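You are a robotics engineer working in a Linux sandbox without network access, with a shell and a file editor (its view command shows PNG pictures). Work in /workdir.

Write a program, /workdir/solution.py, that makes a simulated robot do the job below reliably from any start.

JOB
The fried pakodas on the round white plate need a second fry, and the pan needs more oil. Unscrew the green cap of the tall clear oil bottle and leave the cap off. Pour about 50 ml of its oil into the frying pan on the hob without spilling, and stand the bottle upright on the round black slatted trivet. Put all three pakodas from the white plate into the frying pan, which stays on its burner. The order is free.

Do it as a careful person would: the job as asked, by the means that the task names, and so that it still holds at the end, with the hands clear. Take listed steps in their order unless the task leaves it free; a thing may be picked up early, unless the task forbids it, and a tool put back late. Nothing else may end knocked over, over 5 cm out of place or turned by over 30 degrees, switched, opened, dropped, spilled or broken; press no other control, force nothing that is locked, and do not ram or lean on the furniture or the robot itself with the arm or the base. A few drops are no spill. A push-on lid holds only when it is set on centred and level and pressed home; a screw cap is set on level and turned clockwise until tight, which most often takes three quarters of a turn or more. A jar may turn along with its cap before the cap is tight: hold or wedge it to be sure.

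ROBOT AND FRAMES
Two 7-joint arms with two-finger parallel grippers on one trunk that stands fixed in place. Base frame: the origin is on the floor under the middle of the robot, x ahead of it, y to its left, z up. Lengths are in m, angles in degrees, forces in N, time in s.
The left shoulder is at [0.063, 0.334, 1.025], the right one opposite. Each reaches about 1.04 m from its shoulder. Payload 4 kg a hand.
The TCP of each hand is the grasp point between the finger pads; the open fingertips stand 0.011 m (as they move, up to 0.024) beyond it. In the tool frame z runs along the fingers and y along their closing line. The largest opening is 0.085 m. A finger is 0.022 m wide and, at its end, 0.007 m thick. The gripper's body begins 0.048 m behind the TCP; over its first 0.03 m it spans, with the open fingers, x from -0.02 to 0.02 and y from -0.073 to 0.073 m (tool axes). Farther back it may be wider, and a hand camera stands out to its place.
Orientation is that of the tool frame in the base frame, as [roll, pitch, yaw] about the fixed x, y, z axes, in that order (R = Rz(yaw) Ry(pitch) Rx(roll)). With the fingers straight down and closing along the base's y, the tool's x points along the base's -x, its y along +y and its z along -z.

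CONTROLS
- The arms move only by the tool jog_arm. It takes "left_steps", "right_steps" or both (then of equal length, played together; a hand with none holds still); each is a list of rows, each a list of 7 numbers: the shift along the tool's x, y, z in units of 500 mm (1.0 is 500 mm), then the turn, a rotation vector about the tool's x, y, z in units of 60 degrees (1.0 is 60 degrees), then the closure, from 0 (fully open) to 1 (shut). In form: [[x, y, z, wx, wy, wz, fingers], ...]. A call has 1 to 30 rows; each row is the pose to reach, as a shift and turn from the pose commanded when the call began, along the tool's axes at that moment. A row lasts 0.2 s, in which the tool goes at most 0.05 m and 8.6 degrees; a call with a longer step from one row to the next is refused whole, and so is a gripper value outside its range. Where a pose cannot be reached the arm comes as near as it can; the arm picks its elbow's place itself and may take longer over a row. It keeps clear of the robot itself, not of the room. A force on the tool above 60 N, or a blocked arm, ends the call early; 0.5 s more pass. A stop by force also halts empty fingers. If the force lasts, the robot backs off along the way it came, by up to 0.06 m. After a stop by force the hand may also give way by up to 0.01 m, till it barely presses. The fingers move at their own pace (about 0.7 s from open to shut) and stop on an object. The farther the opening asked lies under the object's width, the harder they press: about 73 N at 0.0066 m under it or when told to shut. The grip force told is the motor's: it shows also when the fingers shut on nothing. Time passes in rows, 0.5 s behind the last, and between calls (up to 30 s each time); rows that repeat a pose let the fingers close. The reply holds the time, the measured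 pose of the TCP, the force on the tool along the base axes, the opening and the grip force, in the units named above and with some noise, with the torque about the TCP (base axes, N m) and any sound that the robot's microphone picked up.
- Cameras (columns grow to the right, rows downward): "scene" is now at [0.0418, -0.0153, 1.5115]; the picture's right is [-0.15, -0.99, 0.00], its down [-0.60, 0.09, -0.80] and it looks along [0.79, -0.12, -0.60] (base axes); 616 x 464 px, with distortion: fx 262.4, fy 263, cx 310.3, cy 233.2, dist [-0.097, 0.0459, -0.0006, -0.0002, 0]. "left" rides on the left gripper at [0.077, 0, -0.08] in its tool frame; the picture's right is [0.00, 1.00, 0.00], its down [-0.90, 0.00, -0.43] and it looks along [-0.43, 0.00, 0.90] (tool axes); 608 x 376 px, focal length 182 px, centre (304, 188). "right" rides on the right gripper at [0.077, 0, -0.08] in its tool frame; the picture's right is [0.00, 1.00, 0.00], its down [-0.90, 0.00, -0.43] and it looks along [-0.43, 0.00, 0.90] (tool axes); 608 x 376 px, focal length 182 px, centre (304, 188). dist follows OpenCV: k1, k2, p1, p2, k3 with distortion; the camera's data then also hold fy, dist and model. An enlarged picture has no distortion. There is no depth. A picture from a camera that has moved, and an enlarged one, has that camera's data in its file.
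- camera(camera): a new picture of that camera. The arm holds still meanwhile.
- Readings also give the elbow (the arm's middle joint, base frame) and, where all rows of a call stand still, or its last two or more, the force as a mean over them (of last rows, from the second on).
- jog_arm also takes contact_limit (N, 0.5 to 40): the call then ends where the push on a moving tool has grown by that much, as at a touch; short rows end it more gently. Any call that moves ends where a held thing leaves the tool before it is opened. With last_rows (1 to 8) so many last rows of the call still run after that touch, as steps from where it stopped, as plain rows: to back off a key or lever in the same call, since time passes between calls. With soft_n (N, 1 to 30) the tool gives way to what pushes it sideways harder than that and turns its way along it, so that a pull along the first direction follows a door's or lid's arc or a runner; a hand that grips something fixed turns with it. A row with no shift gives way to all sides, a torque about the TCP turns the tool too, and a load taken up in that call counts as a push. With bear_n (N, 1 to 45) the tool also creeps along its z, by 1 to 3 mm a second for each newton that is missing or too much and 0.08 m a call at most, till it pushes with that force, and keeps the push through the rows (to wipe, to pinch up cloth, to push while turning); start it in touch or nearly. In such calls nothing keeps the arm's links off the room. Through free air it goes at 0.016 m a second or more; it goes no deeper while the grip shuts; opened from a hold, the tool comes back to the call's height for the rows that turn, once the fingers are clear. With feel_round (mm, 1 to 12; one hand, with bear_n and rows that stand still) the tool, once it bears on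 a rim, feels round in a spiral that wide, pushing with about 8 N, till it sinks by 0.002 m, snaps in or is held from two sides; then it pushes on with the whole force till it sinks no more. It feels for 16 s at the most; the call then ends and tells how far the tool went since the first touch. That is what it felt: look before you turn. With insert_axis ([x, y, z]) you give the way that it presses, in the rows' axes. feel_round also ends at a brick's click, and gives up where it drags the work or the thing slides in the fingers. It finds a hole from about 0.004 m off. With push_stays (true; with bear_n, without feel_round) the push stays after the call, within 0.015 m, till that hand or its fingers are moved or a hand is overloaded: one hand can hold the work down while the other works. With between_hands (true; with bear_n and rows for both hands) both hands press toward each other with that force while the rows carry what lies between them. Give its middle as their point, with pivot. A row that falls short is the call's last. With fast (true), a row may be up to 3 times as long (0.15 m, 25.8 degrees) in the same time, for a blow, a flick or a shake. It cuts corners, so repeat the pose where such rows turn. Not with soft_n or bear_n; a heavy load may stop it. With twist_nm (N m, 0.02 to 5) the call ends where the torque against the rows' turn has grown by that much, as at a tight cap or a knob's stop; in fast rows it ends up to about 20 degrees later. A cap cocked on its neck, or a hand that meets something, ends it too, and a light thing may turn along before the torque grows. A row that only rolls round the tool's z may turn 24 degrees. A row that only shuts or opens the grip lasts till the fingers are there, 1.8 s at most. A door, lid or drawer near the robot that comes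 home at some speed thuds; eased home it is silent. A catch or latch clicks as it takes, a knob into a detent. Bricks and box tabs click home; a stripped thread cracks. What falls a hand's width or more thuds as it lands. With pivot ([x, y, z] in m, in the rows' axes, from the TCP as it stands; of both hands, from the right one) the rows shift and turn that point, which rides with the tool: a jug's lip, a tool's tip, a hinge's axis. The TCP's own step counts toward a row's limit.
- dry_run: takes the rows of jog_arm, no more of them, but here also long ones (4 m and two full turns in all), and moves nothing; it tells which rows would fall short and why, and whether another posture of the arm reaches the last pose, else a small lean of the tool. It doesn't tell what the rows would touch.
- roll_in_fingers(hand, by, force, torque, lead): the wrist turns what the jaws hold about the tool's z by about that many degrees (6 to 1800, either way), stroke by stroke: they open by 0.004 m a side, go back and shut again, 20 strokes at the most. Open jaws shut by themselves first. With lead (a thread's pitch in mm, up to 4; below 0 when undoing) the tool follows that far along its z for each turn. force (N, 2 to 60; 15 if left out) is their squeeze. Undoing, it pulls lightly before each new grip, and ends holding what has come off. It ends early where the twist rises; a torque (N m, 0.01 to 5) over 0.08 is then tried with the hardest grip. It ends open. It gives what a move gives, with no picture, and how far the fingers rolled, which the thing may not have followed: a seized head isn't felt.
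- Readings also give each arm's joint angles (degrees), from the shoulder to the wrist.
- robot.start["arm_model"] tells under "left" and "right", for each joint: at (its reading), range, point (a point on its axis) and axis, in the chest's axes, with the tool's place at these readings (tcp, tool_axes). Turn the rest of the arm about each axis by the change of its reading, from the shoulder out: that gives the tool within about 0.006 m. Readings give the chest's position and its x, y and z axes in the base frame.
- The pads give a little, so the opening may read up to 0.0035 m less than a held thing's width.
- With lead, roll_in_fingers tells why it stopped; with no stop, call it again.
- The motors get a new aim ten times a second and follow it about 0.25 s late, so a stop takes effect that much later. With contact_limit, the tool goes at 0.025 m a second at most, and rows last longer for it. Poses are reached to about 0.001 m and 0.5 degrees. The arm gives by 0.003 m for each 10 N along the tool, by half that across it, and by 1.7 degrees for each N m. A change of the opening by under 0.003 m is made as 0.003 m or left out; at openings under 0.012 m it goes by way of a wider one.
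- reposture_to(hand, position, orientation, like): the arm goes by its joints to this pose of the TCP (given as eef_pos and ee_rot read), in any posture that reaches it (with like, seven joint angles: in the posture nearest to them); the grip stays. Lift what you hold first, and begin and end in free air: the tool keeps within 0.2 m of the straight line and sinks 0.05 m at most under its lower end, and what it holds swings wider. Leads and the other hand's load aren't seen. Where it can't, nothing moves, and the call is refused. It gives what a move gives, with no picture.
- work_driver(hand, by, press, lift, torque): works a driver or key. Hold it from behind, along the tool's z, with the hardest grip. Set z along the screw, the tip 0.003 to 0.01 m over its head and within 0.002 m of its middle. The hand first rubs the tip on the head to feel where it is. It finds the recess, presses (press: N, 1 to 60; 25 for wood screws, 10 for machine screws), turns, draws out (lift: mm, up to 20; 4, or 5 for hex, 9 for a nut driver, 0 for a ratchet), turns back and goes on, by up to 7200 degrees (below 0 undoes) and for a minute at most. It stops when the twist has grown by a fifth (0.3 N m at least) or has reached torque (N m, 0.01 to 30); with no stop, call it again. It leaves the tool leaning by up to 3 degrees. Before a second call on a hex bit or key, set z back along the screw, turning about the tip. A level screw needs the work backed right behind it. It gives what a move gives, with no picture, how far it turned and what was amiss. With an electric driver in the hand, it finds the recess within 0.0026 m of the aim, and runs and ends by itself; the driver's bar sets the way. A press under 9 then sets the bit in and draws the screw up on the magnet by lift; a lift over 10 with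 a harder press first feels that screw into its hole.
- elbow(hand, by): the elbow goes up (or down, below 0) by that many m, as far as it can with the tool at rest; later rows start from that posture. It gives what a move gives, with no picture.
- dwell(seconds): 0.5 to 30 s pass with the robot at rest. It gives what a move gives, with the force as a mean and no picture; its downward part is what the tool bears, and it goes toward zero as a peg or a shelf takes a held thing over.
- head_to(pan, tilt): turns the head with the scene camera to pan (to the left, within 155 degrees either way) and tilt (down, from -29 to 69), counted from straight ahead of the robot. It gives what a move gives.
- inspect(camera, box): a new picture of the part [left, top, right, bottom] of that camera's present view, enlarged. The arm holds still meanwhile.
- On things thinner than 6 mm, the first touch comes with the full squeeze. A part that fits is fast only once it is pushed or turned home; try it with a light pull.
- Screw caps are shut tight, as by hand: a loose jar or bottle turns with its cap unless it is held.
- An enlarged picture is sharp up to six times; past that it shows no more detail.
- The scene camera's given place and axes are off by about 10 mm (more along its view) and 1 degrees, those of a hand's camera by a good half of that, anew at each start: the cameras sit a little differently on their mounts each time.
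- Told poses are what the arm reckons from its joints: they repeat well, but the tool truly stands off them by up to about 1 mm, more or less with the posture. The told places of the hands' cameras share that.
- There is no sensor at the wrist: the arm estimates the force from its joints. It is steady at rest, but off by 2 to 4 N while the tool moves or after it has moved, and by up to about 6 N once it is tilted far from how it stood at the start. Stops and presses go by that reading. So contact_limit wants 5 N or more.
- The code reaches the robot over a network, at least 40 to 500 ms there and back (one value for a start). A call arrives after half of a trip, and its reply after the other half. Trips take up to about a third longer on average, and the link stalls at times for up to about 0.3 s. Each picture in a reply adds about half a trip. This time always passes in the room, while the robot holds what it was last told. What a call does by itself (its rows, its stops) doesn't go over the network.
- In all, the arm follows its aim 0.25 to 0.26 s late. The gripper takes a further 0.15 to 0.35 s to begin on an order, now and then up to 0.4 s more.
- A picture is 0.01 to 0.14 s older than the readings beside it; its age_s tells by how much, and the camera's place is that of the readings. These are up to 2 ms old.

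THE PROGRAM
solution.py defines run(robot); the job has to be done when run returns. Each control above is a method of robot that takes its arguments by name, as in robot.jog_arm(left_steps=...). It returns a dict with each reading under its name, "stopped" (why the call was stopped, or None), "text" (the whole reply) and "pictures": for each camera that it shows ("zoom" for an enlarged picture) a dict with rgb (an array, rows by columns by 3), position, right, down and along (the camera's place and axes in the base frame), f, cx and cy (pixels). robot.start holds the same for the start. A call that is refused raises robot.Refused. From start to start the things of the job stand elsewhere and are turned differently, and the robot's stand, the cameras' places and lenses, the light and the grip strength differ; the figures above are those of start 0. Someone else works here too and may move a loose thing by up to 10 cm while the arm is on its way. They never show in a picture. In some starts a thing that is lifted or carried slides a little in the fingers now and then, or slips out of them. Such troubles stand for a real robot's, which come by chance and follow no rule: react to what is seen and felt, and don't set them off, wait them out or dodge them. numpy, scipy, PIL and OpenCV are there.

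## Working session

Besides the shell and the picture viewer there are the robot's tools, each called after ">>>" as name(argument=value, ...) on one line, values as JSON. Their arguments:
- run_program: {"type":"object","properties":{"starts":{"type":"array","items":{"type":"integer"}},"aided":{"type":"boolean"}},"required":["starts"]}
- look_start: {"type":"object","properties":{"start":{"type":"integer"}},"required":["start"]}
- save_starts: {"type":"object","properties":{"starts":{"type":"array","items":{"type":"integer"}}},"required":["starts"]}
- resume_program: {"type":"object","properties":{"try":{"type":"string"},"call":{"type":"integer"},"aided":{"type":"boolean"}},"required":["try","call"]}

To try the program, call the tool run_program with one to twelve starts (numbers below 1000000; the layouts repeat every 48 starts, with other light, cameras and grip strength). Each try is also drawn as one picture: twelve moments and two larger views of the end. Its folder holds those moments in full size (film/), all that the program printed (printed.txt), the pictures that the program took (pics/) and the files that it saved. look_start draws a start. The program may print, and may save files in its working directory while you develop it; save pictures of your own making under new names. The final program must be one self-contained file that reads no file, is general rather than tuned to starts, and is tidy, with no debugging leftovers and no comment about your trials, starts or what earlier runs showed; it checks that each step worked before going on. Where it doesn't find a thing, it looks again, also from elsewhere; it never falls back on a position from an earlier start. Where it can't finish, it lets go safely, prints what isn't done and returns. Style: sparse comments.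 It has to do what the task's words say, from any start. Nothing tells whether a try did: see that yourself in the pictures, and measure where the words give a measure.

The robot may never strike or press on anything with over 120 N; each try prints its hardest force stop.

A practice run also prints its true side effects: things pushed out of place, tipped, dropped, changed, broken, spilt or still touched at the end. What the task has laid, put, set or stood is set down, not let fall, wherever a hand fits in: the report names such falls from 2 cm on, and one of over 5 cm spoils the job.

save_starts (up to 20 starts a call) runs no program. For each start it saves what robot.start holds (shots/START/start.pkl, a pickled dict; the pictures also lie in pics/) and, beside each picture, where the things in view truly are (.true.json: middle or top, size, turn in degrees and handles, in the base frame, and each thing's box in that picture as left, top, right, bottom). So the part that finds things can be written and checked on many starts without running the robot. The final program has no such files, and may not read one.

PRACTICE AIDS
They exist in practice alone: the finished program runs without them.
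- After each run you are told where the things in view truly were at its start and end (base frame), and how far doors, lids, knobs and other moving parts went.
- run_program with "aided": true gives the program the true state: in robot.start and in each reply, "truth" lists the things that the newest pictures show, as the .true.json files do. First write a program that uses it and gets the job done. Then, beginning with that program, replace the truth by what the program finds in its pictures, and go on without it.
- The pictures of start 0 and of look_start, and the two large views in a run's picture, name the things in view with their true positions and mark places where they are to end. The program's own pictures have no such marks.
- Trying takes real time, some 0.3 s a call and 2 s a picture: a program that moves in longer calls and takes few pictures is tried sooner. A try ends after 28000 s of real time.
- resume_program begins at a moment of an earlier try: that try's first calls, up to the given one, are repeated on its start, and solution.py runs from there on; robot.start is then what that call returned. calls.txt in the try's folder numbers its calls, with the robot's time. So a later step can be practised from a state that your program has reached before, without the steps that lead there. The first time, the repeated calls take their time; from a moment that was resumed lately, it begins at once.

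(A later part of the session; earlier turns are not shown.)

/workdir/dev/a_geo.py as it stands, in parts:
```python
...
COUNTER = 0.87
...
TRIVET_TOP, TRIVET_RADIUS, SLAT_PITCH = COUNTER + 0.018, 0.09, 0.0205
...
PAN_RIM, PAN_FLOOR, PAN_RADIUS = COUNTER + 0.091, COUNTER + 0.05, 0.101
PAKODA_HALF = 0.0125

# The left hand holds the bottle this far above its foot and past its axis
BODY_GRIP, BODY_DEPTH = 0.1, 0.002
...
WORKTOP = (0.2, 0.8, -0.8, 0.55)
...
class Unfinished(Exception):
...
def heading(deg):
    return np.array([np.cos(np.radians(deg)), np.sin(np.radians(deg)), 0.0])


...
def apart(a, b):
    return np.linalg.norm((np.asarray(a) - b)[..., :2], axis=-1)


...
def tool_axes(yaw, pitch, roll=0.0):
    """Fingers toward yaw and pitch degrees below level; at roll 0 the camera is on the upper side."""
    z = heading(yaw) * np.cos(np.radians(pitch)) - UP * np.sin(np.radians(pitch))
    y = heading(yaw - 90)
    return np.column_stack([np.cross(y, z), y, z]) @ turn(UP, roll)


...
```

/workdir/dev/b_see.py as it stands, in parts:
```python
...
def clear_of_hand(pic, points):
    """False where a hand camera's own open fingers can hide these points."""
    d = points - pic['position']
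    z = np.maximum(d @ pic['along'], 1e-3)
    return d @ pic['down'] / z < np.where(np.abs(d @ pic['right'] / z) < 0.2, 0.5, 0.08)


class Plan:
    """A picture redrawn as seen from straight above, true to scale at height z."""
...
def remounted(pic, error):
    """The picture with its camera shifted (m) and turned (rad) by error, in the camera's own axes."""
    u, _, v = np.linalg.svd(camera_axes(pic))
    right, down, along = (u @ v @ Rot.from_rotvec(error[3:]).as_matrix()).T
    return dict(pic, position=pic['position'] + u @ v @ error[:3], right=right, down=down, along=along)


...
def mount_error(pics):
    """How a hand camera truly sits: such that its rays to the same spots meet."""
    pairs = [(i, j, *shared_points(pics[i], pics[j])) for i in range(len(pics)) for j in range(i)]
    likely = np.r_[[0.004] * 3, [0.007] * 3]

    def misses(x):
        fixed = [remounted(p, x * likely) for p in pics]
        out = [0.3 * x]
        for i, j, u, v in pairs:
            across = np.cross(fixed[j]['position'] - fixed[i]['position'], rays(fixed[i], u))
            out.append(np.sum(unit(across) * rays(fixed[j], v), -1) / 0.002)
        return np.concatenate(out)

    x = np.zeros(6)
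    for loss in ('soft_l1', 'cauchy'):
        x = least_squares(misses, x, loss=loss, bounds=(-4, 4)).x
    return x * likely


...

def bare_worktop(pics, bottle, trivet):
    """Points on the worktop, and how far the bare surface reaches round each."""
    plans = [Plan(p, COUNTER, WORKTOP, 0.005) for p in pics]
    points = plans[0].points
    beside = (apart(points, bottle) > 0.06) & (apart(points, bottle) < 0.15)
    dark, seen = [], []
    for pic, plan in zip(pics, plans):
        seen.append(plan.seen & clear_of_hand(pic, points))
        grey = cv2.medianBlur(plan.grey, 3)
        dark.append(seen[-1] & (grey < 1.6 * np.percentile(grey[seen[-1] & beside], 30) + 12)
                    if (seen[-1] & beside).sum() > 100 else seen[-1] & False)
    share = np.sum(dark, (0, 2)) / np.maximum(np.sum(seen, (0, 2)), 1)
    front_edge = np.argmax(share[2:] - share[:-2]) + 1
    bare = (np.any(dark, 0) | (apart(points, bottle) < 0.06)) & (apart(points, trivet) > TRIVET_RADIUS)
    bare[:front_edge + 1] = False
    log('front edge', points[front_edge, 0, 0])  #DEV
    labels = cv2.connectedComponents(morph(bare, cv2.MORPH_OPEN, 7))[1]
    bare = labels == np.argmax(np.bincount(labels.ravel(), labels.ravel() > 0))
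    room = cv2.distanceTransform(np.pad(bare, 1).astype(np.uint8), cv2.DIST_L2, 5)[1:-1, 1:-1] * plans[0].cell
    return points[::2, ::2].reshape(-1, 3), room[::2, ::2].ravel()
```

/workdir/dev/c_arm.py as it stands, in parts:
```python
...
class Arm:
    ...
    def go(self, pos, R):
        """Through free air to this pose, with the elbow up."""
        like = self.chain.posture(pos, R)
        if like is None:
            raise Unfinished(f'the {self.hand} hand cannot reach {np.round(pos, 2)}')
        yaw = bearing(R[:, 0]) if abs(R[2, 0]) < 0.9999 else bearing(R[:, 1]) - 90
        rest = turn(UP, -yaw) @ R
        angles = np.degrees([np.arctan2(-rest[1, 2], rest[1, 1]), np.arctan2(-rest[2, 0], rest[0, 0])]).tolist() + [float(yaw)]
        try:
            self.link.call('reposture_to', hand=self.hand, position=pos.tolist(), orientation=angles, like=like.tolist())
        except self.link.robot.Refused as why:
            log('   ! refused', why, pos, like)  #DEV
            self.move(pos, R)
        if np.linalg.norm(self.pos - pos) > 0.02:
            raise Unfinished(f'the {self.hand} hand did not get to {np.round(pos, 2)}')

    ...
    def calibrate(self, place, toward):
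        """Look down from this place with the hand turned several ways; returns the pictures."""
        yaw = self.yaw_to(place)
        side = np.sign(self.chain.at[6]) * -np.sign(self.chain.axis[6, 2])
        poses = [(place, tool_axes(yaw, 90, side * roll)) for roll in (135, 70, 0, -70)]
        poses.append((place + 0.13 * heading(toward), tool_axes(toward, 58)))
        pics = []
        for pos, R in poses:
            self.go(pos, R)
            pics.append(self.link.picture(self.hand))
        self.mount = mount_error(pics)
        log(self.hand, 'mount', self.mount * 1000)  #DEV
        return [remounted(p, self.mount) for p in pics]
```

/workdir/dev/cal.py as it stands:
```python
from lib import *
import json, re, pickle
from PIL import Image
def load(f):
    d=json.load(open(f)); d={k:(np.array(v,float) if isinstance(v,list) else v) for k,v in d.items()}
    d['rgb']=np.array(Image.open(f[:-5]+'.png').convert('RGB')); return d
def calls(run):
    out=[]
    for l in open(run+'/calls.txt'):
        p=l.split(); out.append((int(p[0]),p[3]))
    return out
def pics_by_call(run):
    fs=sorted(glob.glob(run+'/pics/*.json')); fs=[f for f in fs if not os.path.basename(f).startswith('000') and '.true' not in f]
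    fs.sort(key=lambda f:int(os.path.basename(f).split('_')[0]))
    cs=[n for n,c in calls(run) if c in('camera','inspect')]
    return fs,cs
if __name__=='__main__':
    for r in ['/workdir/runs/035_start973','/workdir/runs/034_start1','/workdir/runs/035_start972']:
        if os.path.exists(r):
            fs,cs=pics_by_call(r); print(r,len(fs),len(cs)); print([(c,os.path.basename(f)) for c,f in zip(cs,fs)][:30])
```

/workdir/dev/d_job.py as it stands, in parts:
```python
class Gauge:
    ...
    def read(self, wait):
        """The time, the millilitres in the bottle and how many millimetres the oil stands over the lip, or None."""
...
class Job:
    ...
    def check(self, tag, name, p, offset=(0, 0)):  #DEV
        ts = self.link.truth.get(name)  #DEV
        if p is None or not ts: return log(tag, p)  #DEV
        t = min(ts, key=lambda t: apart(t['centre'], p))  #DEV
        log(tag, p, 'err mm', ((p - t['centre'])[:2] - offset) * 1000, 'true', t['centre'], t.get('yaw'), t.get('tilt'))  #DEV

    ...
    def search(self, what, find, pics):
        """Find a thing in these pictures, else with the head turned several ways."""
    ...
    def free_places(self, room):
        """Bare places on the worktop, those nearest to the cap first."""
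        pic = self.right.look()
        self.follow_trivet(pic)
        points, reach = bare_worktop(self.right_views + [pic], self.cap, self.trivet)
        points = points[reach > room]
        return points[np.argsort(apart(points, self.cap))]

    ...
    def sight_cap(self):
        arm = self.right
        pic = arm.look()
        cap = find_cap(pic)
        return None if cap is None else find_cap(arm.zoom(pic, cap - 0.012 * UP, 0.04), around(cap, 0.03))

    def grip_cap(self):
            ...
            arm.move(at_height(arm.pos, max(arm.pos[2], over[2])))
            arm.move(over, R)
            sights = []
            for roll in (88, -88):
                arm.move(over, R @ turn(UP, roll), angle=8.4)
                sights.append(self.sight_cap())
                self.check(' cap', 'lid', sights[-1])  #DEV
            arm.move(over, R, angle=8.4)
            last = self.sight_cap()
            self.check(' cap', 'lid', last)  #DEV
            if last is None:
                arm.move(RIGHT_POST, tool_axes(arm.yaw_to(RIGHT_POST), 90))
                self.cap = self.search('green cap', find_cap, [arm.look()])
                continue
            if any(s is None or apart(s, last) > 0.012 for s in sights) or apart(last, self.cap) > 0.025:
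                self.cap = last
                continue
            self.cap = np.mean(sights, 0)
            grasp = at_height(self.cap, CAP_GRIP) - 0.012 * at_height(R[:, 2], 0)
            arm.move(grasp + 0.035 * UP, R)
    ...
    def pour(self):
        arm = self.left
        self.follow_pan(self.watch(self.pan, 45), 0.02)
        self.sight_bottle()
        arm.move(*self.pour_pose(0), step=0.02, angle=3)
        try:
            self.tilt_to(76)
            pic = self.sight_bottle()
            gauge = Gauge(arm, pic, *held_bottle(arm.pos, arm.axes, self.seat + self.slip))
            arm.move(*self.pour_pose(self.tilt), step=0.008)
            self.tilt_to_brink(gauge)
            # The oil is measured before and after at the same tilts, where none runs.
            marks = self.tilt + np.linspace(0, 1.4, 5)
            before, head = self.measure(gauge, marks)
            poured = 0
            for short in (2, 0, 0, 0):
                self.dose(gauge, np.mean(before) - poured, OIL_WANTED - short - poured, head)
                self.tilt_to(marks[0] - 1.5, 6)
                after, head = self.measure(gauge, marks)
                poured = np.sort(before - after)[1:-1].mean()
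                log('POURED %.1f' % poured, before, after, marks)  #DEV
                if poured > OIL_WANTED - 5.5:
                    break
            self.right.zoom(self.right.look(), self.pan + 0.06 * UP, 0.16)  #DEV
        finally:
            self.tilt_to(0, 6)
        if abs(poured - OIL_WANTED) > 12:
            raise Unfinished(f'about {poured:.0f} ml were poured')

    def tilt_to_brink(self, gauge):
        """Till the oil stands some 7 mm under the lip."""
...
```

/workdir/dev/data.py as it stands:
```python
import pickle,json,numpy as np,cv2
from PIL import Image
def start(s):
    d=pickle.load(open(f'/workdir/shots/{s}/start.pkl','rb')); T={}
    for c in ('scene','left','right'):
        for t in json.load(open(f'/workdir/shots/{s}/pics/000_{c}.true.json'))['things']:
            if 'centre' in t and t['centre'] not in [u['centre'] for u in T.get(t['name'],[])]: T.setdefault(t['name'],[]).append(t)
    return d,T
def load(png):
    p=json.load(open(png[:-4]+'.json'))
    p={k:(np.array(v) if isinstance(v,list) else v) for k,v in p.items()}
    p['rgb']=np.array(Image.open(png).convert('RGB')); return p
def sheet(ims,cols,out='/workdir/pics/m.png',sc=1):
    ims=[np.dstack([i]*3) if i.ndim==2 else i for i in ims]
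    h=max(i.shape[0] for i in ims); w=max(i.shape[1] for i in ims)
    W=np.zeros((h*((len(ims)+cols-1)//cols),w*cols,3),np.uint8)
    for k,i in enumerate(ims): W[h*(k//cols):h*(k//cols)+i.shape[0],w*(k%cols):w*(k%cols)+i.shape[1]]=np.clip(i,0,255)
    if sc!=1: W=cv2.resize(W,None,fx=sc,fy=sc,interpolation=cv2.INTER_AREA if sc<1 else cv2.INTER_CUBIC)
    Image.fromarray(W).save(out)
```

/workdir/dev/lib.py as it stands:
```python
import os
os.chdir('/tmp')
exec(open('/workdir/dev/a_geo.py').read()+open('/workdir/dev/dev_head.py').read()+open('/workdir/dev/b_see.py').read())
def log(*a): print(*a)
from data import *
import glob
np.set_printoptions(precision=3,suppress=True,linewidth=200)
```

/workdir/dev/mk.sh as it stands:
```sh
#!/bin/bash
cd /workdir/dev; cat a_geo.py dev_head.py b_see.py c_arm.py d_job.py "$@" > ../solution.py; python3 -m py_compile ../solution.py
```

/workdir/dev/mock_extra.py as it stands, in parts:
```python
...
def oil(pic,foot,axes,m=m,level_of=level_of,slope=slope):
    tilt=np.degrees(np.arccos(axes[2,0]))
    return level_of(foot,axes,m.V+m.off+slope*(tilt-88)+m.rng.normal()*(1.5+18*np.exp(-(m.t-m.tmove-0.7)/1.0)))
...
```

View /workdir/runs/035_start960/film.png

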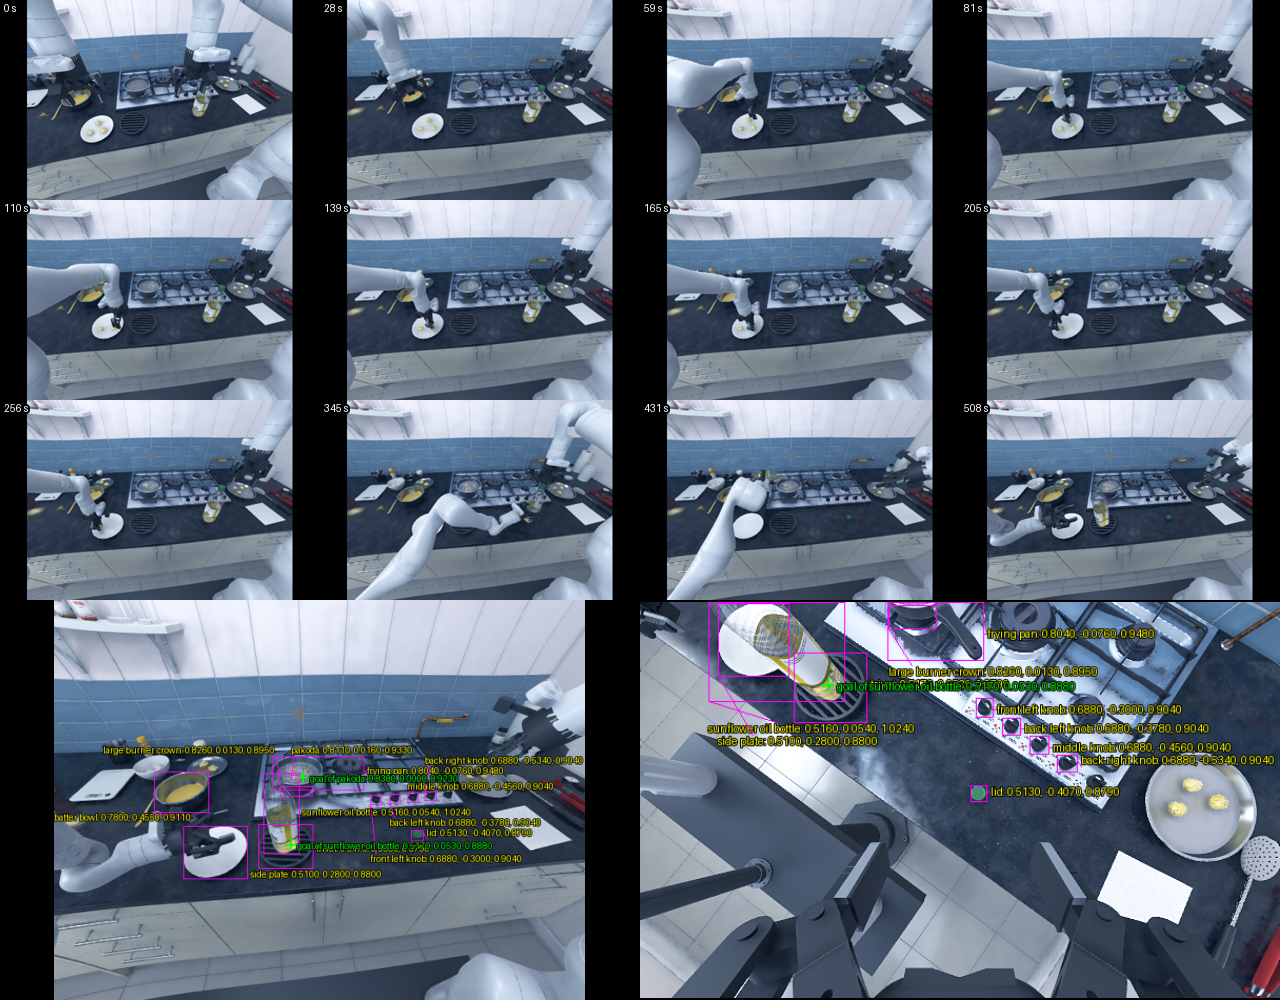

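```bash
cd /workdir/dev; grep -v "gap \|PASS\|gauge\|rise\|dose" ../runs/035_start971/log.txt | sed -n 1,60p | cut -c1-170; python3 - <<'EOF'
from cal import *
r='/workdir/runs/035_start971'
fs,cs=pics_by_call(r); by=dict(zip(cs,fs))
z=[c for c in cs if 'zoom' in by[c]]
print(z[:4], z[-3:])
ims=[load(by[c])['rgb'] for c in (z[0],z[1],z[2],z[-3])]
sheet(ims,2,'/tmp/m.png')
EOF
```

```text
[11 24.6] right mount [ 1.481 -0.639  5.889  4.002 -6.925  3.381]
[22 50.7] left mount [ 5.525  2.011 -5.773 -8.431 -1.796  0.706]
[22 50.7] pan [ 0.889 -0.101  0.961]
[22 50.7] plate [0.561 0.179 0.89 ]
[22 50.7] trivet [ 0.578 -0.092  0.888]
[24 54.3] lumps 3
[26 58.0]  sight [0.6   0.18  0.888]
[28 63.6]  sight [0.6   0.181 0.888]
[28 63.6]  lump yaw -80 width 0.0302 [0.6   0.18  0.888]
[30 68.8]  sight [0.601 0.179 0.888]
[32 71.6]  sight [0.601 0.178 0.888]
[47 96.8]  lifted 0.0288 4.0
[49 103.4]  over pan 0.0288 3.3 [-37.122  18.523  60.231]
[50 103.4]  pan [ 0.892 -0.101  0.961]
[52 108.5]    ! jog_arm stopped in row 8 (left hand): the force on the tool changed by as much as was asked; the commanded pose now lies on the row's line, as far along a
[52 108.5]  release [-0.122  0.023  9.931] 0.0288 3.4
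[57 114.3]  pan [ 0.89  -0.102  0.961]
[57 114.3] in pan [array([  7.896, -36.049])] []
[59 117.8] lumps 2
[61 121.7]  sight [0.536 0.139 0.888]
[63 127.3]  sight [0.536 0.14  0.888]
[63 127.3]  lump yaw -98 width 0.0338 [0.536 0.139 0.888]
[65 132.8]  sight [0.536 0.138 0.888]
[67 135.7]  sight [0.536 0.138 0.888]
[103 194.9]  lifted 0.0277 2.4
[105 202.1]  over pan 0.0277 2.5 [-35.624  18.78   58.512]
[106 202.1]  pan [ 0.892 -0.102  0.961]
[108 206.7]    ! jog_arm stopped in row 7 (left hand): the force on the tool changed by as much as was asked; the commanded pose now lies on the row's line, as far along 
[108 206.7]  release [-0.424  0.38  10.112] 0.0277 2.4
[113 212.8]  pan [ 0.891 -0.1    0.961]
[113 212.8] in pan [array([  8.427, -37.24 ]), array([33.425, 18.402])] []
[115 216.1] lumps 1
[117 219.7]  sight [0.535 0.219 0.888]
[119 225.3]  sight [0.535 0.219 0.888]
[119 225.3]  lump yaw -90 width 0.0312 [0.535 0.219 0.888]
[121 230.7]  sight [0.536 0.217 0.888]
[123 233.5]  sight [0.536 0.217 0.888]
[146 271.9]  lifted 0.0277 2.3
[148 278.7]  over pan 0.0277 3.0 [-35.96   17.645  58.566]
[149 278.7]  pan [ 0.89  -0.101  0.961]
[151 283.2]  release [ 0.44  -0.055 -0.434] 0.0277 2.2
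[156 288.9]  pan [ 0.89  -0.101  0.961]
[156 288.9] in pan [array([  8.62 , -36.712]), array([34.296, 18.97 ])] []
[158 292.1] lumps 0
[160 294.4] cap [ 0.468 -0.252  1.146]
[165 301.2]  cap [ 0.469 -0.253  1.146]
[168 307.1]  cap [ 0.469 -0.253  1.146]
[171 311.0]  cap [ 0.469 -0.253  1.146]
[175 314.8]  cap down [ 0.469 -0.253  1.146]
[177 318.6]  cap grip 0.036 67.2 -1.0
[181 330.9]  label [-12.445   0.681   0.746   0.502] 0.83
[181 330.9] facing -12.444989398572382 -70
[184 334.6]  label [19.605  0.881  0.434  0.677] 0.68
[184 334.6] facing 19.604687240298688 -70
[187 342.5] body 0.0763 27.3
[188 342.5]  seat [-1.653 -0.505  4.818  1.046] 0.67
[188 342.5] pour pitch 8.438114265275809
[189 370.2]    ! roll_in_fingers it has come off its thread and is still held {'fingers rolled': -340.0, 'strokes': 3}
[189 370.2] roll [ 0.    -0.001  0.008] 0.036 69.5 0.0763 26.5 [-26.5, 23.1, -60.9, 68.1, 20.6, 99.4, 175.4]
[195 385.4]  seat [-0.04   0.     0.003 -0.136] 0.66Traceback (most recent call last):
  File "<stdin>", line 1, in <module>
  File "/workdir/dev/cal.py", line 1, in <module>
    from lib import *
  File "/workdir/dev/lib.py", line 5, in <module>
    from data import *
ModuleNotFoundError: No module named 'data'
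```

View /tmp/m.png

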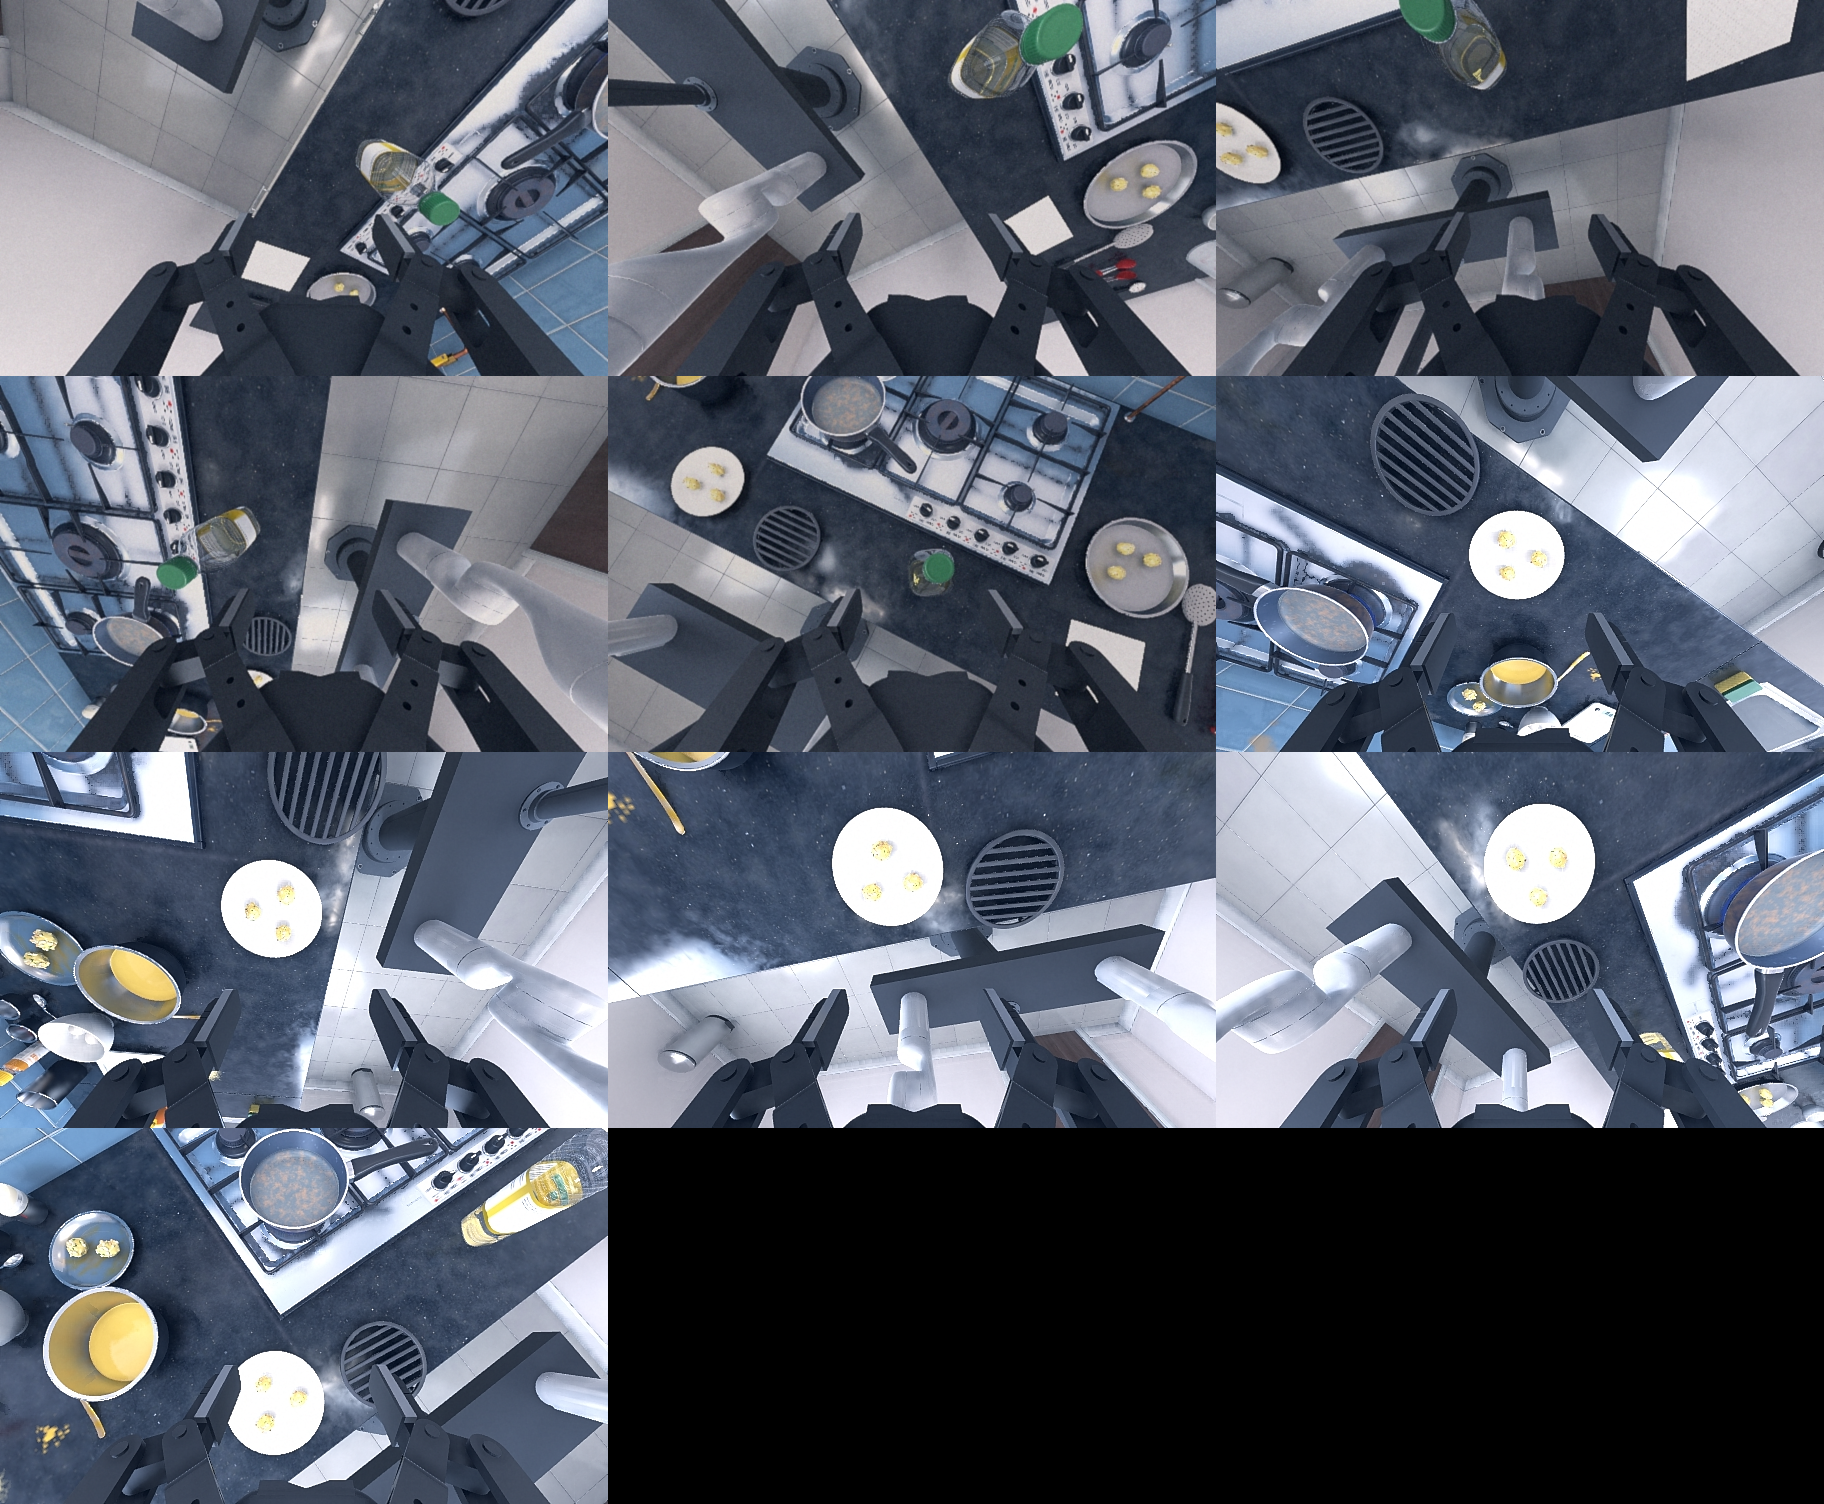

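```bash
cd /workdir/dev; PYTHONPATH=/workdir/dev python3 - <<'EOF'
from cal import *
r='/workdir/runs/035_start971'
fs,cs=pics_by_call(r); by=dict(zip(cs,fs))
z=[c for c in cs if 'zoom' in by[c]]
print(z[:4], z[-3:])
ims=[load(by[c])['rgb'] for c in (50,z[0],z[2],z[-3])]
sheet(ims,2,'/tmp/m2.png')
EOF
grep -h "release" ../runs/03[45]_*/log.txt | awk '{gsub(/[\[\]]/," "); if ($6>2) print}' | head -30;  grep -l "release.* [0-9][0-9]\?\.[0-9]* *\]" ../runs/03[45]_*/log.txt | wc -l
```

```text
 105 219.5   release  0.494 0.009 2.692  0.0289 4.3
 266 523.3   release  -0.286  0.935  8.377  0.0276 3.7
 112 241.6   release  0.72  0.577 7.89   0.0289 2.1
 248 515.2   release  0.184 0.456 7.227  0.0276 2.9
 52 108.5   release  -0.122  0.023  9.931  0.0288 3.4
 108 206.7   release  -0.424  0.38  10.112  0.0277 2.4
21Traceback (most recent call last):
  File "<stdin>", line 1, in <module>
  File "/workdir/dev/cal.py", line 1, in <module>
    from lib import *
  File "/workdir/dev/lib.py", line 3, in <module>
    exec(open('/workdir/dev/a_geo.py').read()+open('/workdir/dev/dev_head.py').read()+open('/workdir/dev/b_see.py').read())
    ~~~~^^^^^^^^^^^^^^^^^^^^^^^^^^^^^^^^^^^^^^^^^^^^^^^^^^^^^^^^^^^^^^^^^^^^^^^^^^^^^^^^^^^^^^^^^^^^^^^^^^^^^^^^^^^^^^^^^^^
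  File "<string>", line 7, in <module>
ModuleNotFoundError: No module named 'cv2'
```

View /tmp/m2.png

```text
The path /tmp/m2.png does not exist. Please provide a valid path.
```

```bash
cd /workdir/dev; cat > v.py <<'EOF'
from cal import *
import sys
r='/workdir/runs/'+sys.argv[1]
fs,cs=pics_by_call(r); by=dict(zip(cs,fs))
z=[c for c in cs if 'zoom' in by[c]]
sel=[z[int(a[1:])] if a[0]=='z' else int(a) for a in sys.argv[3:]]
print(sel)
sheet([load(by[c])['rgb'] for c in sel],int(sys.argv[2]),'/tmp/m2.png')
EOF
python3 v.py 035_start971 2 50 z0 z2 z-3
```

```text
[50, 57, 156, 317]
```

View /tmp/m2.png

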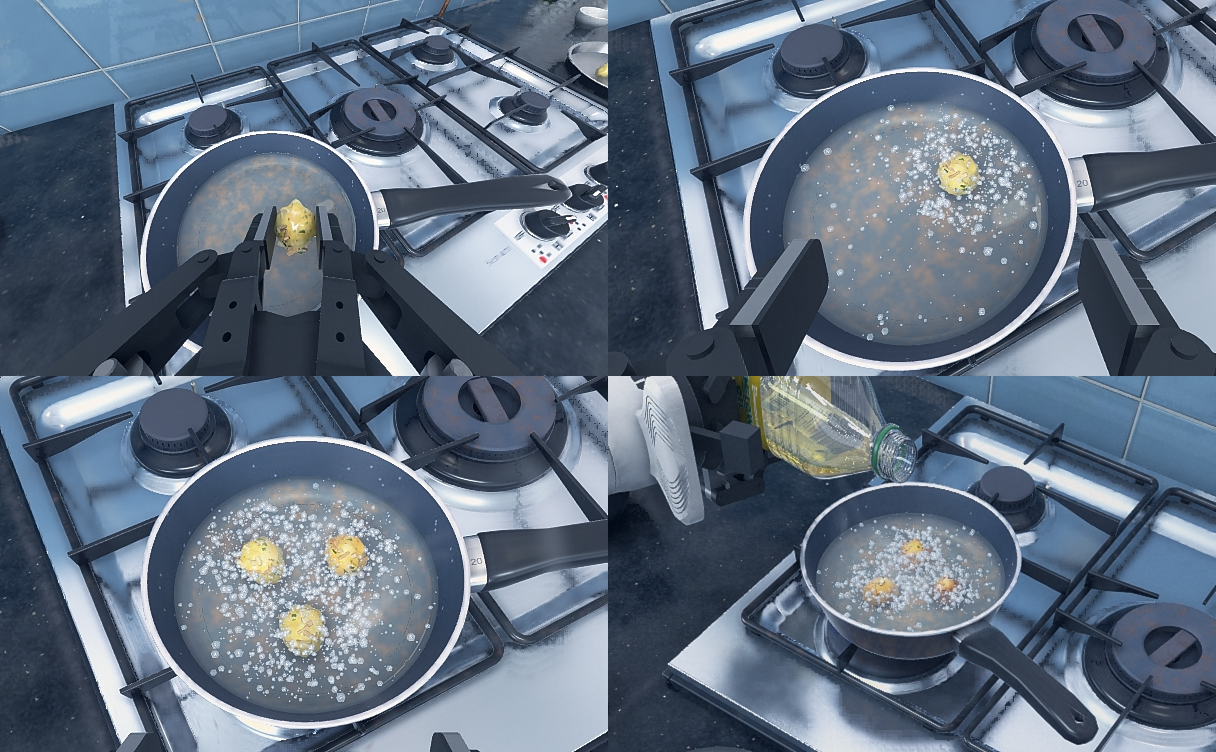

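```bash
cd /workdir/dev; mkdir -p old/035 && cp a_geo.py b_see.py c_arm.py d_job.py old/035/; python3 - <<'EOF'
def sub(f,a,b):
    s=open(f).read(); assert s.count(a)==1,(f,a,s.count(a)); open(f,'w').write(s.replace(a,b))
sub('b_see.py',"likely = np.r_[[0.004] * 3, [0.007] * 3]","likely = np.array([0.005, 0.005, 0.01, 0.007, 0.007, 0.007])")
sub('b_see.py',"bounds=(-4, 4)","bounds=(-5, 5)")
sub('c_arm.py','''        """Look down from this place with the hand turned several ways; returns the pictures."""''','''        """Look down from about this place with the hand turned, shifted and tilted; returns the pictures."""''')
sub('c_arm.py',"""        poses.append((place + 0.13 * heading(toward), tool_axes(toward, 58)))
""","""        poses += [(place + 0.12 * heading(toward), tool_axes(toward, pitch)) for pitch in (90, 58)]
""")
sub('b_see.py',"def bare_worktop(pics, bottle, trivet):","def bare_worktop(pics, front_edge, bottle, trivet):")
sub('b_see.py',"""    dark, seen = [], []
    for pic, plan in zip(pics, plans):
        seen.append(plan.seen & clear_of_hand(pic, points))
        grey = cv2.medianBlur(plan.grey, 3)
        dark.append(seen[-1] & (grey < 1.6 * np.percentile(grey[seen[-1] & beside], 30) + 12)
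                    if (seen[-1] & beside).sum() > 100 else seen[-1] & False)
    share = np.sum(dark, (0, 2)) / np.maximum(np.sum(seen, (0, 2)), 1)
    front_edge = np.argmax(share[2:] - share[:-2]) + 1
    bare = (np.any(dark, 0) | (apart(points, bottle) < 0.06)) & (apart(points, trivet) > TRIVET_RADIUS)
    bare[:front_edge + 1] = False
    log('front edge', points[front_edge, 0, 0])  #DEV
""","""    bare = apart(points, bottle) < 0.06
    for pic, plan in zip(pics, plans):
        seen = plan.seen & clear_of_hand(pic, points)
        grey = cv2.medianBlur(plan.grey, 3)
        if (seen & beside).sum() > 100:
            bare |= seen & (grey < 1.6 * np.percentile(grey[seen & beside], 30) + 12)
    bare &= (points[..., 0] > front_edge) & (apart(points, trivet) > TRIVET_RADIUS)
""")
sub('a_geo.py',"PAKODA_HALF = 0.0125\n","PAKODA_HALF = 0.0125\nBURNER_SETBACK = 0.475\n")
sub('d_job.py',"bare_worktop(self.right_views + [pic], self.cap, self.trivet)","bare_worktop(self.right_views + [pic], self.pan[0] - BURNER_SETBACK, self.cap, self.trivet)")
sub('d_job.py',"""                last = self.sight_cap()
                self.check(' cap down', 'lid', last)  #DEV
                if last is not None and apart(last, self.cap) < 0.006:
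""","""                near = self.sight_cap()
                self.check(' cap down', 'lid', near)  #DEV
                if near is not None and apart(near, last) < 0.006:
""")
EOF
cat > fe2.py <<'EOF'
from cal import *
import re
ims=[]
for r in sorted(glob.glob('/workdir/runs/035_*')):
    s=int(r.split('start')[1])%48
    fs,cs=pics_by_call(r); L=open(r+'/log.txt').read()
    mt=np.array(re.search(r'right mount \[(.*)\]',L)[1].split(),float)/1000
    g=lambda n:np.array(re.search(r'\] '+n+r' \[(.*)\]',L)[1].split(),float)
    pan,triv,cap=g('pan'),g('trivet'),g('cap')
    pics=[remounted(load(f),mt) for f in fs[:5]]
    P,room=bare_worktop(pics,pan[0]-BURNER_SETBACK,cap,triv)
    pl=Plan(pics[4],COUNTER,WORKTOP,0.0025); im=pl.rgb.copy()
    for p,q in zip(P,room):
        i,j=int((p[0]-WORKTOP[0])/0.0025),int((p[1]-WORKTOP[2])/0.0025)
        if q>0.055: im[i,j]=(0,255,0); im[i:i+2,j:j+2]=(0,255,0)
        elif q>0: im[i,j]=(255,0,0)
    ims.append(im[::-1,::-1])
sheet(ims,3,'/tmp/m2.png')
EOF
python3 fe2.py
```

```text
(no output)
```

View /tmp/m2.png

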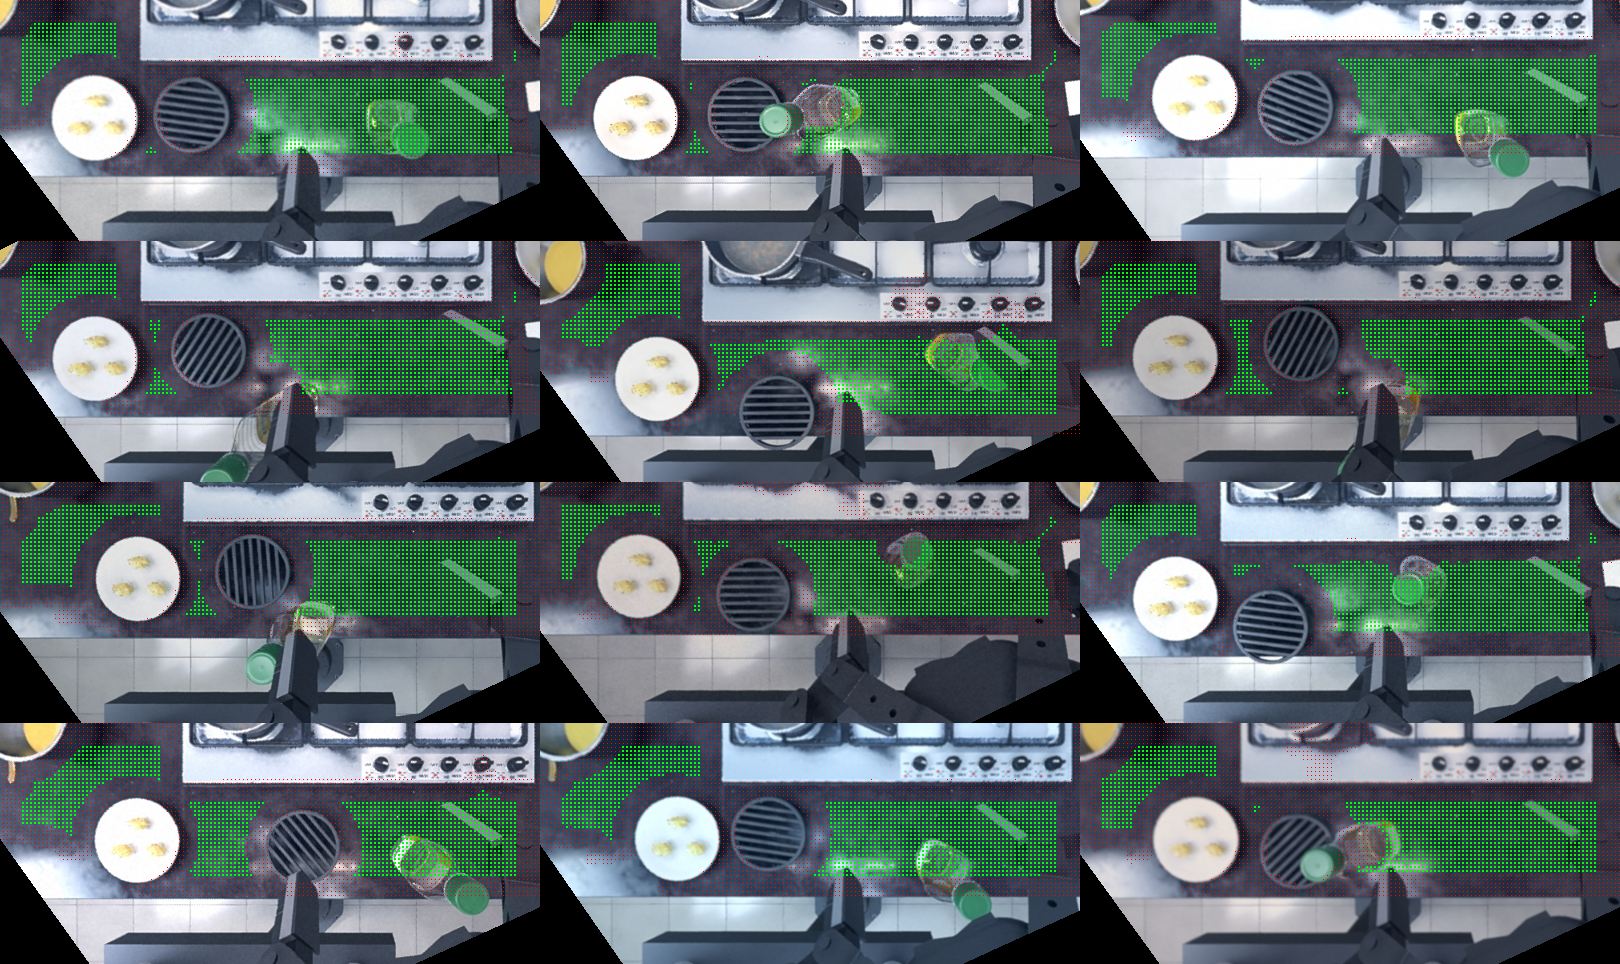

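```bash
cd /workdir/dev; python3 - <<'EOF'
def sub(f,a,b):
    s=open(f).read(); assert s.count(a)==1,(f,a,s.count(a)); open(f,'w').write(s.replace(a,b))
sub('d_job.py',"""            raise Unfinished(f'about {poured:.0f} ml were poured')
""","""            raise Unfinished(f'about {poured:.0f} ml were poured')
        print(f'Poured about {poured:.0f} ml of oil.')
""")
EOF
cat > final.sh <<'EOF'
#!/bin/bash
cd /workdir/dev; cat a_geo.py b_see.py c_arm.py d_job.py | grep -v '#DEV' | python3 -c "
import sys,re
s=sys.stdin.read()
s=re.sub(r'\n{4,}','\n\n\n',s)
s=re.sub(r'\n\n\n(    def )',r'\n\n\1',s)
s=re.sub(r'([^\n])\n\n(class |def |# ------)',lambda m:m[1]+('\n\n' if m[1]!='\n' and re.search(r'# -{20,} [^\n]*$',s[:m.start()+1]) else '\n\n\n')+m[2],s)
s=s.replace('except self.link.robot.Refused as why:\n            self.move','except self.link.robot.Refused:\n            self.move')
sys.stdout.write(s.rstrip()+'\n')" > ${1:-../solution.py}; python3 -m py_compile ${1:-../solution.py}
EOF
chmod +x final.sh; ./final.sh /tmp/final.py; wc /tmp/final.py; python3 -m pyflakes /tmp/final.py; ./mk.sh; sed -n 1,151p mock.py | head -60; timeout 500 python3 mock.py 12 13 6 21 2>&1 | tail -20
```

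```text
 1276  7002 56712 /tmp/final.py
import os,sys,traceback,numpy as np
os.environ['OMP_NUM_THREADS']='1'
os.chdir('/tmp'); sys.path.insert(0,'/workdir/dev')
from data import start
from scipy.spatial.transform import Rotation as Rot
class Refused(Exception): pass
# bottle model
g=np.arange(-0.039,0.0391,0.001); zz=np.arange(0.004,0.273,0.002)
X,Y,Z=np.meshgrid(g,g,zz,indexing='ij')
half=np.interp(Z,[0.185,0.245],[0.0385,0.0125]); rad=np.interp(Z,[0.185,0.21,0.245],[0.02,0.0277,0.0125])
ins=np.hypot(np.maximum(abs(X)-half+rad,0),np.maximum(abs(Y)-half+rad,0))<rad
Yi,Zi=Y[ins],Z[ins]
TS=np.arange(50,130,1.0)
VRET=np.array([(((Zi-0.273)*np.cos(np.radians(t))-(Yi-0.0125)*np.sin(np.radians(t)))<0).sum()*0.002 for t in TS])
VRET=np.convolve(np.pad(VRET,1,'reflect',reflect_type='odd'),[.25,.5,.25],'valid')
class Mock:
    Refused=Refused
    def __init__(s,n,S,seed=0,V=None):
        s.rng=np.random.default_rng(n+1000*seed); s.S=S
        d,T=start(n); s.start=d; s.t=0; s.lat=s.rng.uniform(0.04,0.5); s.warn=[]
        c=lambda k:np.array(T[k][0]['centre'],float)
        s.pan=S['at_height'](c('frying pan')+[0.034,0.076,0],S['PAN_RIM']); s.plate=S['at_height'](s.pan+[-0.328,0.28,0],0.89)
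        s.bottle=S['at_height'](c('sunflower oil bottle'),0.87); s.byaw=T['sunflower oil bottle'][0]['yaw']
        s.trivet=S['at_height'](c('trivet'),0.888) if 'trivet' in T else next(t for t in (S['find_trivet0'](d['pictures'][k]) for k in ('left','right','scene')) if t is not None)
        s.pak=[S['at_height'](s.plate+o,0.8885) for o in ([-.025,.04,0],[-.025,-.04,0],[.04,0,0])]
        s.ch={h:S['Chain'](d['arm_model'][h],np.array(d['chest position']),d['chest axes']) for h in ('left','right')}
        s.p={h:np.array(d[h+'_eef_pos']) for h in s.ch}; s.R={h:Rot.from_euler('xyz',d[h+'_ee_rot'],degrees=True).as_matrix() for h in s.ch}
        s.q={h:np.array(d[h+'_joint angles'],float) for h in s.ch}
        s.w={h:0.085 for h in s.ch}; s.f={h:0 for h in s.ch}; s.held={h:None for h in s.ch}
        s.capoff=False; s.cap=None; s.V=s.V0=V or s.rng.uniform(250,600); s.bias=0; s.drift=0; s.terr=0; s.calls=0; s.pics=0; s.tpour=None
        s.k=s.rng.uniform(0.7,1.4); s.tiltlag=0
    def tick(s,dt):
        n=max(1,int(dt/0.05)); acc=[]
        for _ in range(n):
            if s.held['left'] and s.held['left'][0]=='bottle':
                tilt=np.degrees(np.arccos(min(1,s.R['left'][2,0])))+s.terr
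                s.tiltlag+=(tilt-s.tiltlag)*min(1,dt/n/0.25)
                ex=s.V-np.interp(s.tiltlag,TS,VRET,left=1e4)
                if ex>0:
                    s.V-=s.k*6.6*(ex/55)**1.5*dt/n
                    s.tpour=s.tpour or s.t
            s.drift+=-s.drift*dt/n/60+s.rng.normal()*0.008*np.sqrt(dt/n); s.t+=dt/n
            acc.append((s.V0-s.V)*0.92*9.81e-3+s.bias+s.drift)
        return np.mean(acc)
    def reply(s,stopped=None,**k):
        s.calls+=1
        r=dict(t=round(s.t,1),stopped=stopped,text='',pictures={}); r.update(k)
        for h in s.ch:
            r.update({h+'_eef_pos':s.p[h].round(4).tolist(),h+'_ee_rot':Rot.from_matrix(s.R[h]).as_euler('xyz',degrees=True).round(2).tolist(),h+'_grip_width':s.w[h],h+'_gripper_force':s.f[h],h+'_joint angles':s.q[h].round(1).tolist(),h+'_wrist_force':[0,0,0],h+'_moment':[0,0,0]})
        r['truth']=[dict(name='sunflower oil bottle',centre=(s.bottle+[0,0,0.136]).tolist(),yaw=s.byaw,tilt=0)]
        s.tick(s.lat*s.rng.uniform(1,1.5))
        return r
    def follow(s,h,p,R):
        ch=s.ch[h]; q=s.q[h].copy(); lo,hi=np.array(s.start['arm_model'][h]['range'],float).T
        for i in range(12):
            P,Q,pts,ax=ch.forward(q); miss=np.r_[p-P,0.3*Rot.from_matrix(R@Q.T).as_rotvec()]
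            if np.linalg.norm(miss)<3e-4: break
            J=np.vstack([np.cross(ax,P-pts).T,0.3*ax.T]); q=np.clip(q+np.degrees(J.T@np.linalg.solve(J@J.T+1e-4*np.eye(6),miss)),lo,hi)
        if np.linalg.norm(miss)>2e-3 or np.abs(q-s.q[h]).max()>25 or (np.minimum(q-lo,hi-q)<1).any():
            f=[x.name for x in traceback.extract_stack() if 'solution' in x.filename]
12 t 16 after pour 0 calls 9 pics 4 V0 332 poured 0.0 inpan 0 off 0.382  
13 t 19 after pour 0 calls 9 pics 4 V0 347 poured 0.0 inpan 0 off 0.391  
6 t 17 after pour 0 calls 9 pics 4 V0 367 poured 0.0 inpan 0 off 0.238  
21 t 19 after pour 0 calls 9 pics 4 V0 316 poured 0.0 inpan 0 off 0.235  
Not done: the whole job (the right hand cannot reach [ 0.53 -0.37  1.24])
Not done: the whole job (the right hand cannot reach [ 0.53 -0.37  1.24])
Not done: the whole job (the right hand cannot reach [ 0.53 -0.37  1.24])
Not done: the whole job (the right hand cannot reach [ 0.53 -0.37  1.24])
python3.13: No module named pyflakes
```

```bash
cd /workdir/dev; python3 - <<'EOF'
def sub(f,a,b):
    s=open(f).read(); assert s.count(a)==1,(f,a,s.count(a)); open(f,'w').write(s.replace(a,b))
sub('c_arm.py',"""        poses += [(place + 0.12 * heading(toward), tool_axes(toward, pitch)) for pitch in (90, 58)]
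""","""        poses.append((place + 0.14 * heading(80 * np.sign(toward)), tool_axes(toward, 90)))
        poses.append((place + 0.13 * heading(toward), tool_axes(toward, 58)))
""")
EOF
./mk.sh; timeout 560 python3 mock.py 12 13 6 21 2>&1 | tail -20
```

```text
    points, reach = bare_worktop(self.right_views + [pic], self.pan[0] - BURNER_SETBACK, self.cap, self.trivet)
                    ~~~~~~~~~~~~^^^^^^^^^^^^^^^^^^^^^^^^^^^^^^^^^^^^^^^^^^^^^^^^^^^^^^^^^^^^^^^^^^^^^^^^^^^^^^^
TypeError: one.<locals>.bare() takes 3 positional arguments but 4 were given

13 t 311 after pour 0 calls 152 pics 47 V0 347 poured 0.0 inpan 3 off 0.391  ", line 1026, in bring_bottle_near
    places = self.free_places(0.055)
  File "solution.py", line 780, in free_places
    points, reach = bare_worktop(self.right_views + [pic], self.pan[0] - BURNER_SETBACK, self.cap, self.trivet)
                    ~~~~~~~~~~~~^^^^^^^^^^^^^^^^^^^^^^^^^^^^^^^^^^^^^^^^^^^^^^^^^^^^^^^^^^^^^^^^^^^^^^^^^^^^^^^
TypeError: one.<locals>.bare() takes 3 positional arguments but 4 were given

6 t 282 after pour 0 calls 152 pics 47 V0 367 poured 0.0 inpan 3 off 0.238  ", line 1026, in bring_bottle_near
    places = self.free_places(0.055)
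  File "solution.py", line 780, in free_places
    points, reach = bare_worktop(self.right_views + [pic], self.pan[0] - BURNER_SETBACK, self.cap, self.trivet)
                    ~~~~~~~~~~~~^^^^^^^^^^^^^^^^^^^^^^^^^^^^^^^^^^^^^^^^^^^^^^^^^^^^^^^^^^^^^^^^^^^^^^^^^^^^^^^
TypeError: one.<locals>.bare() takes 3 positional arguments but 4 were given

21 t 626 after pour 156 calls 347 pics 126 V0 316 poured 46.5 inpan 3 off 0.001  
Poured about 48 ml of oil.
```

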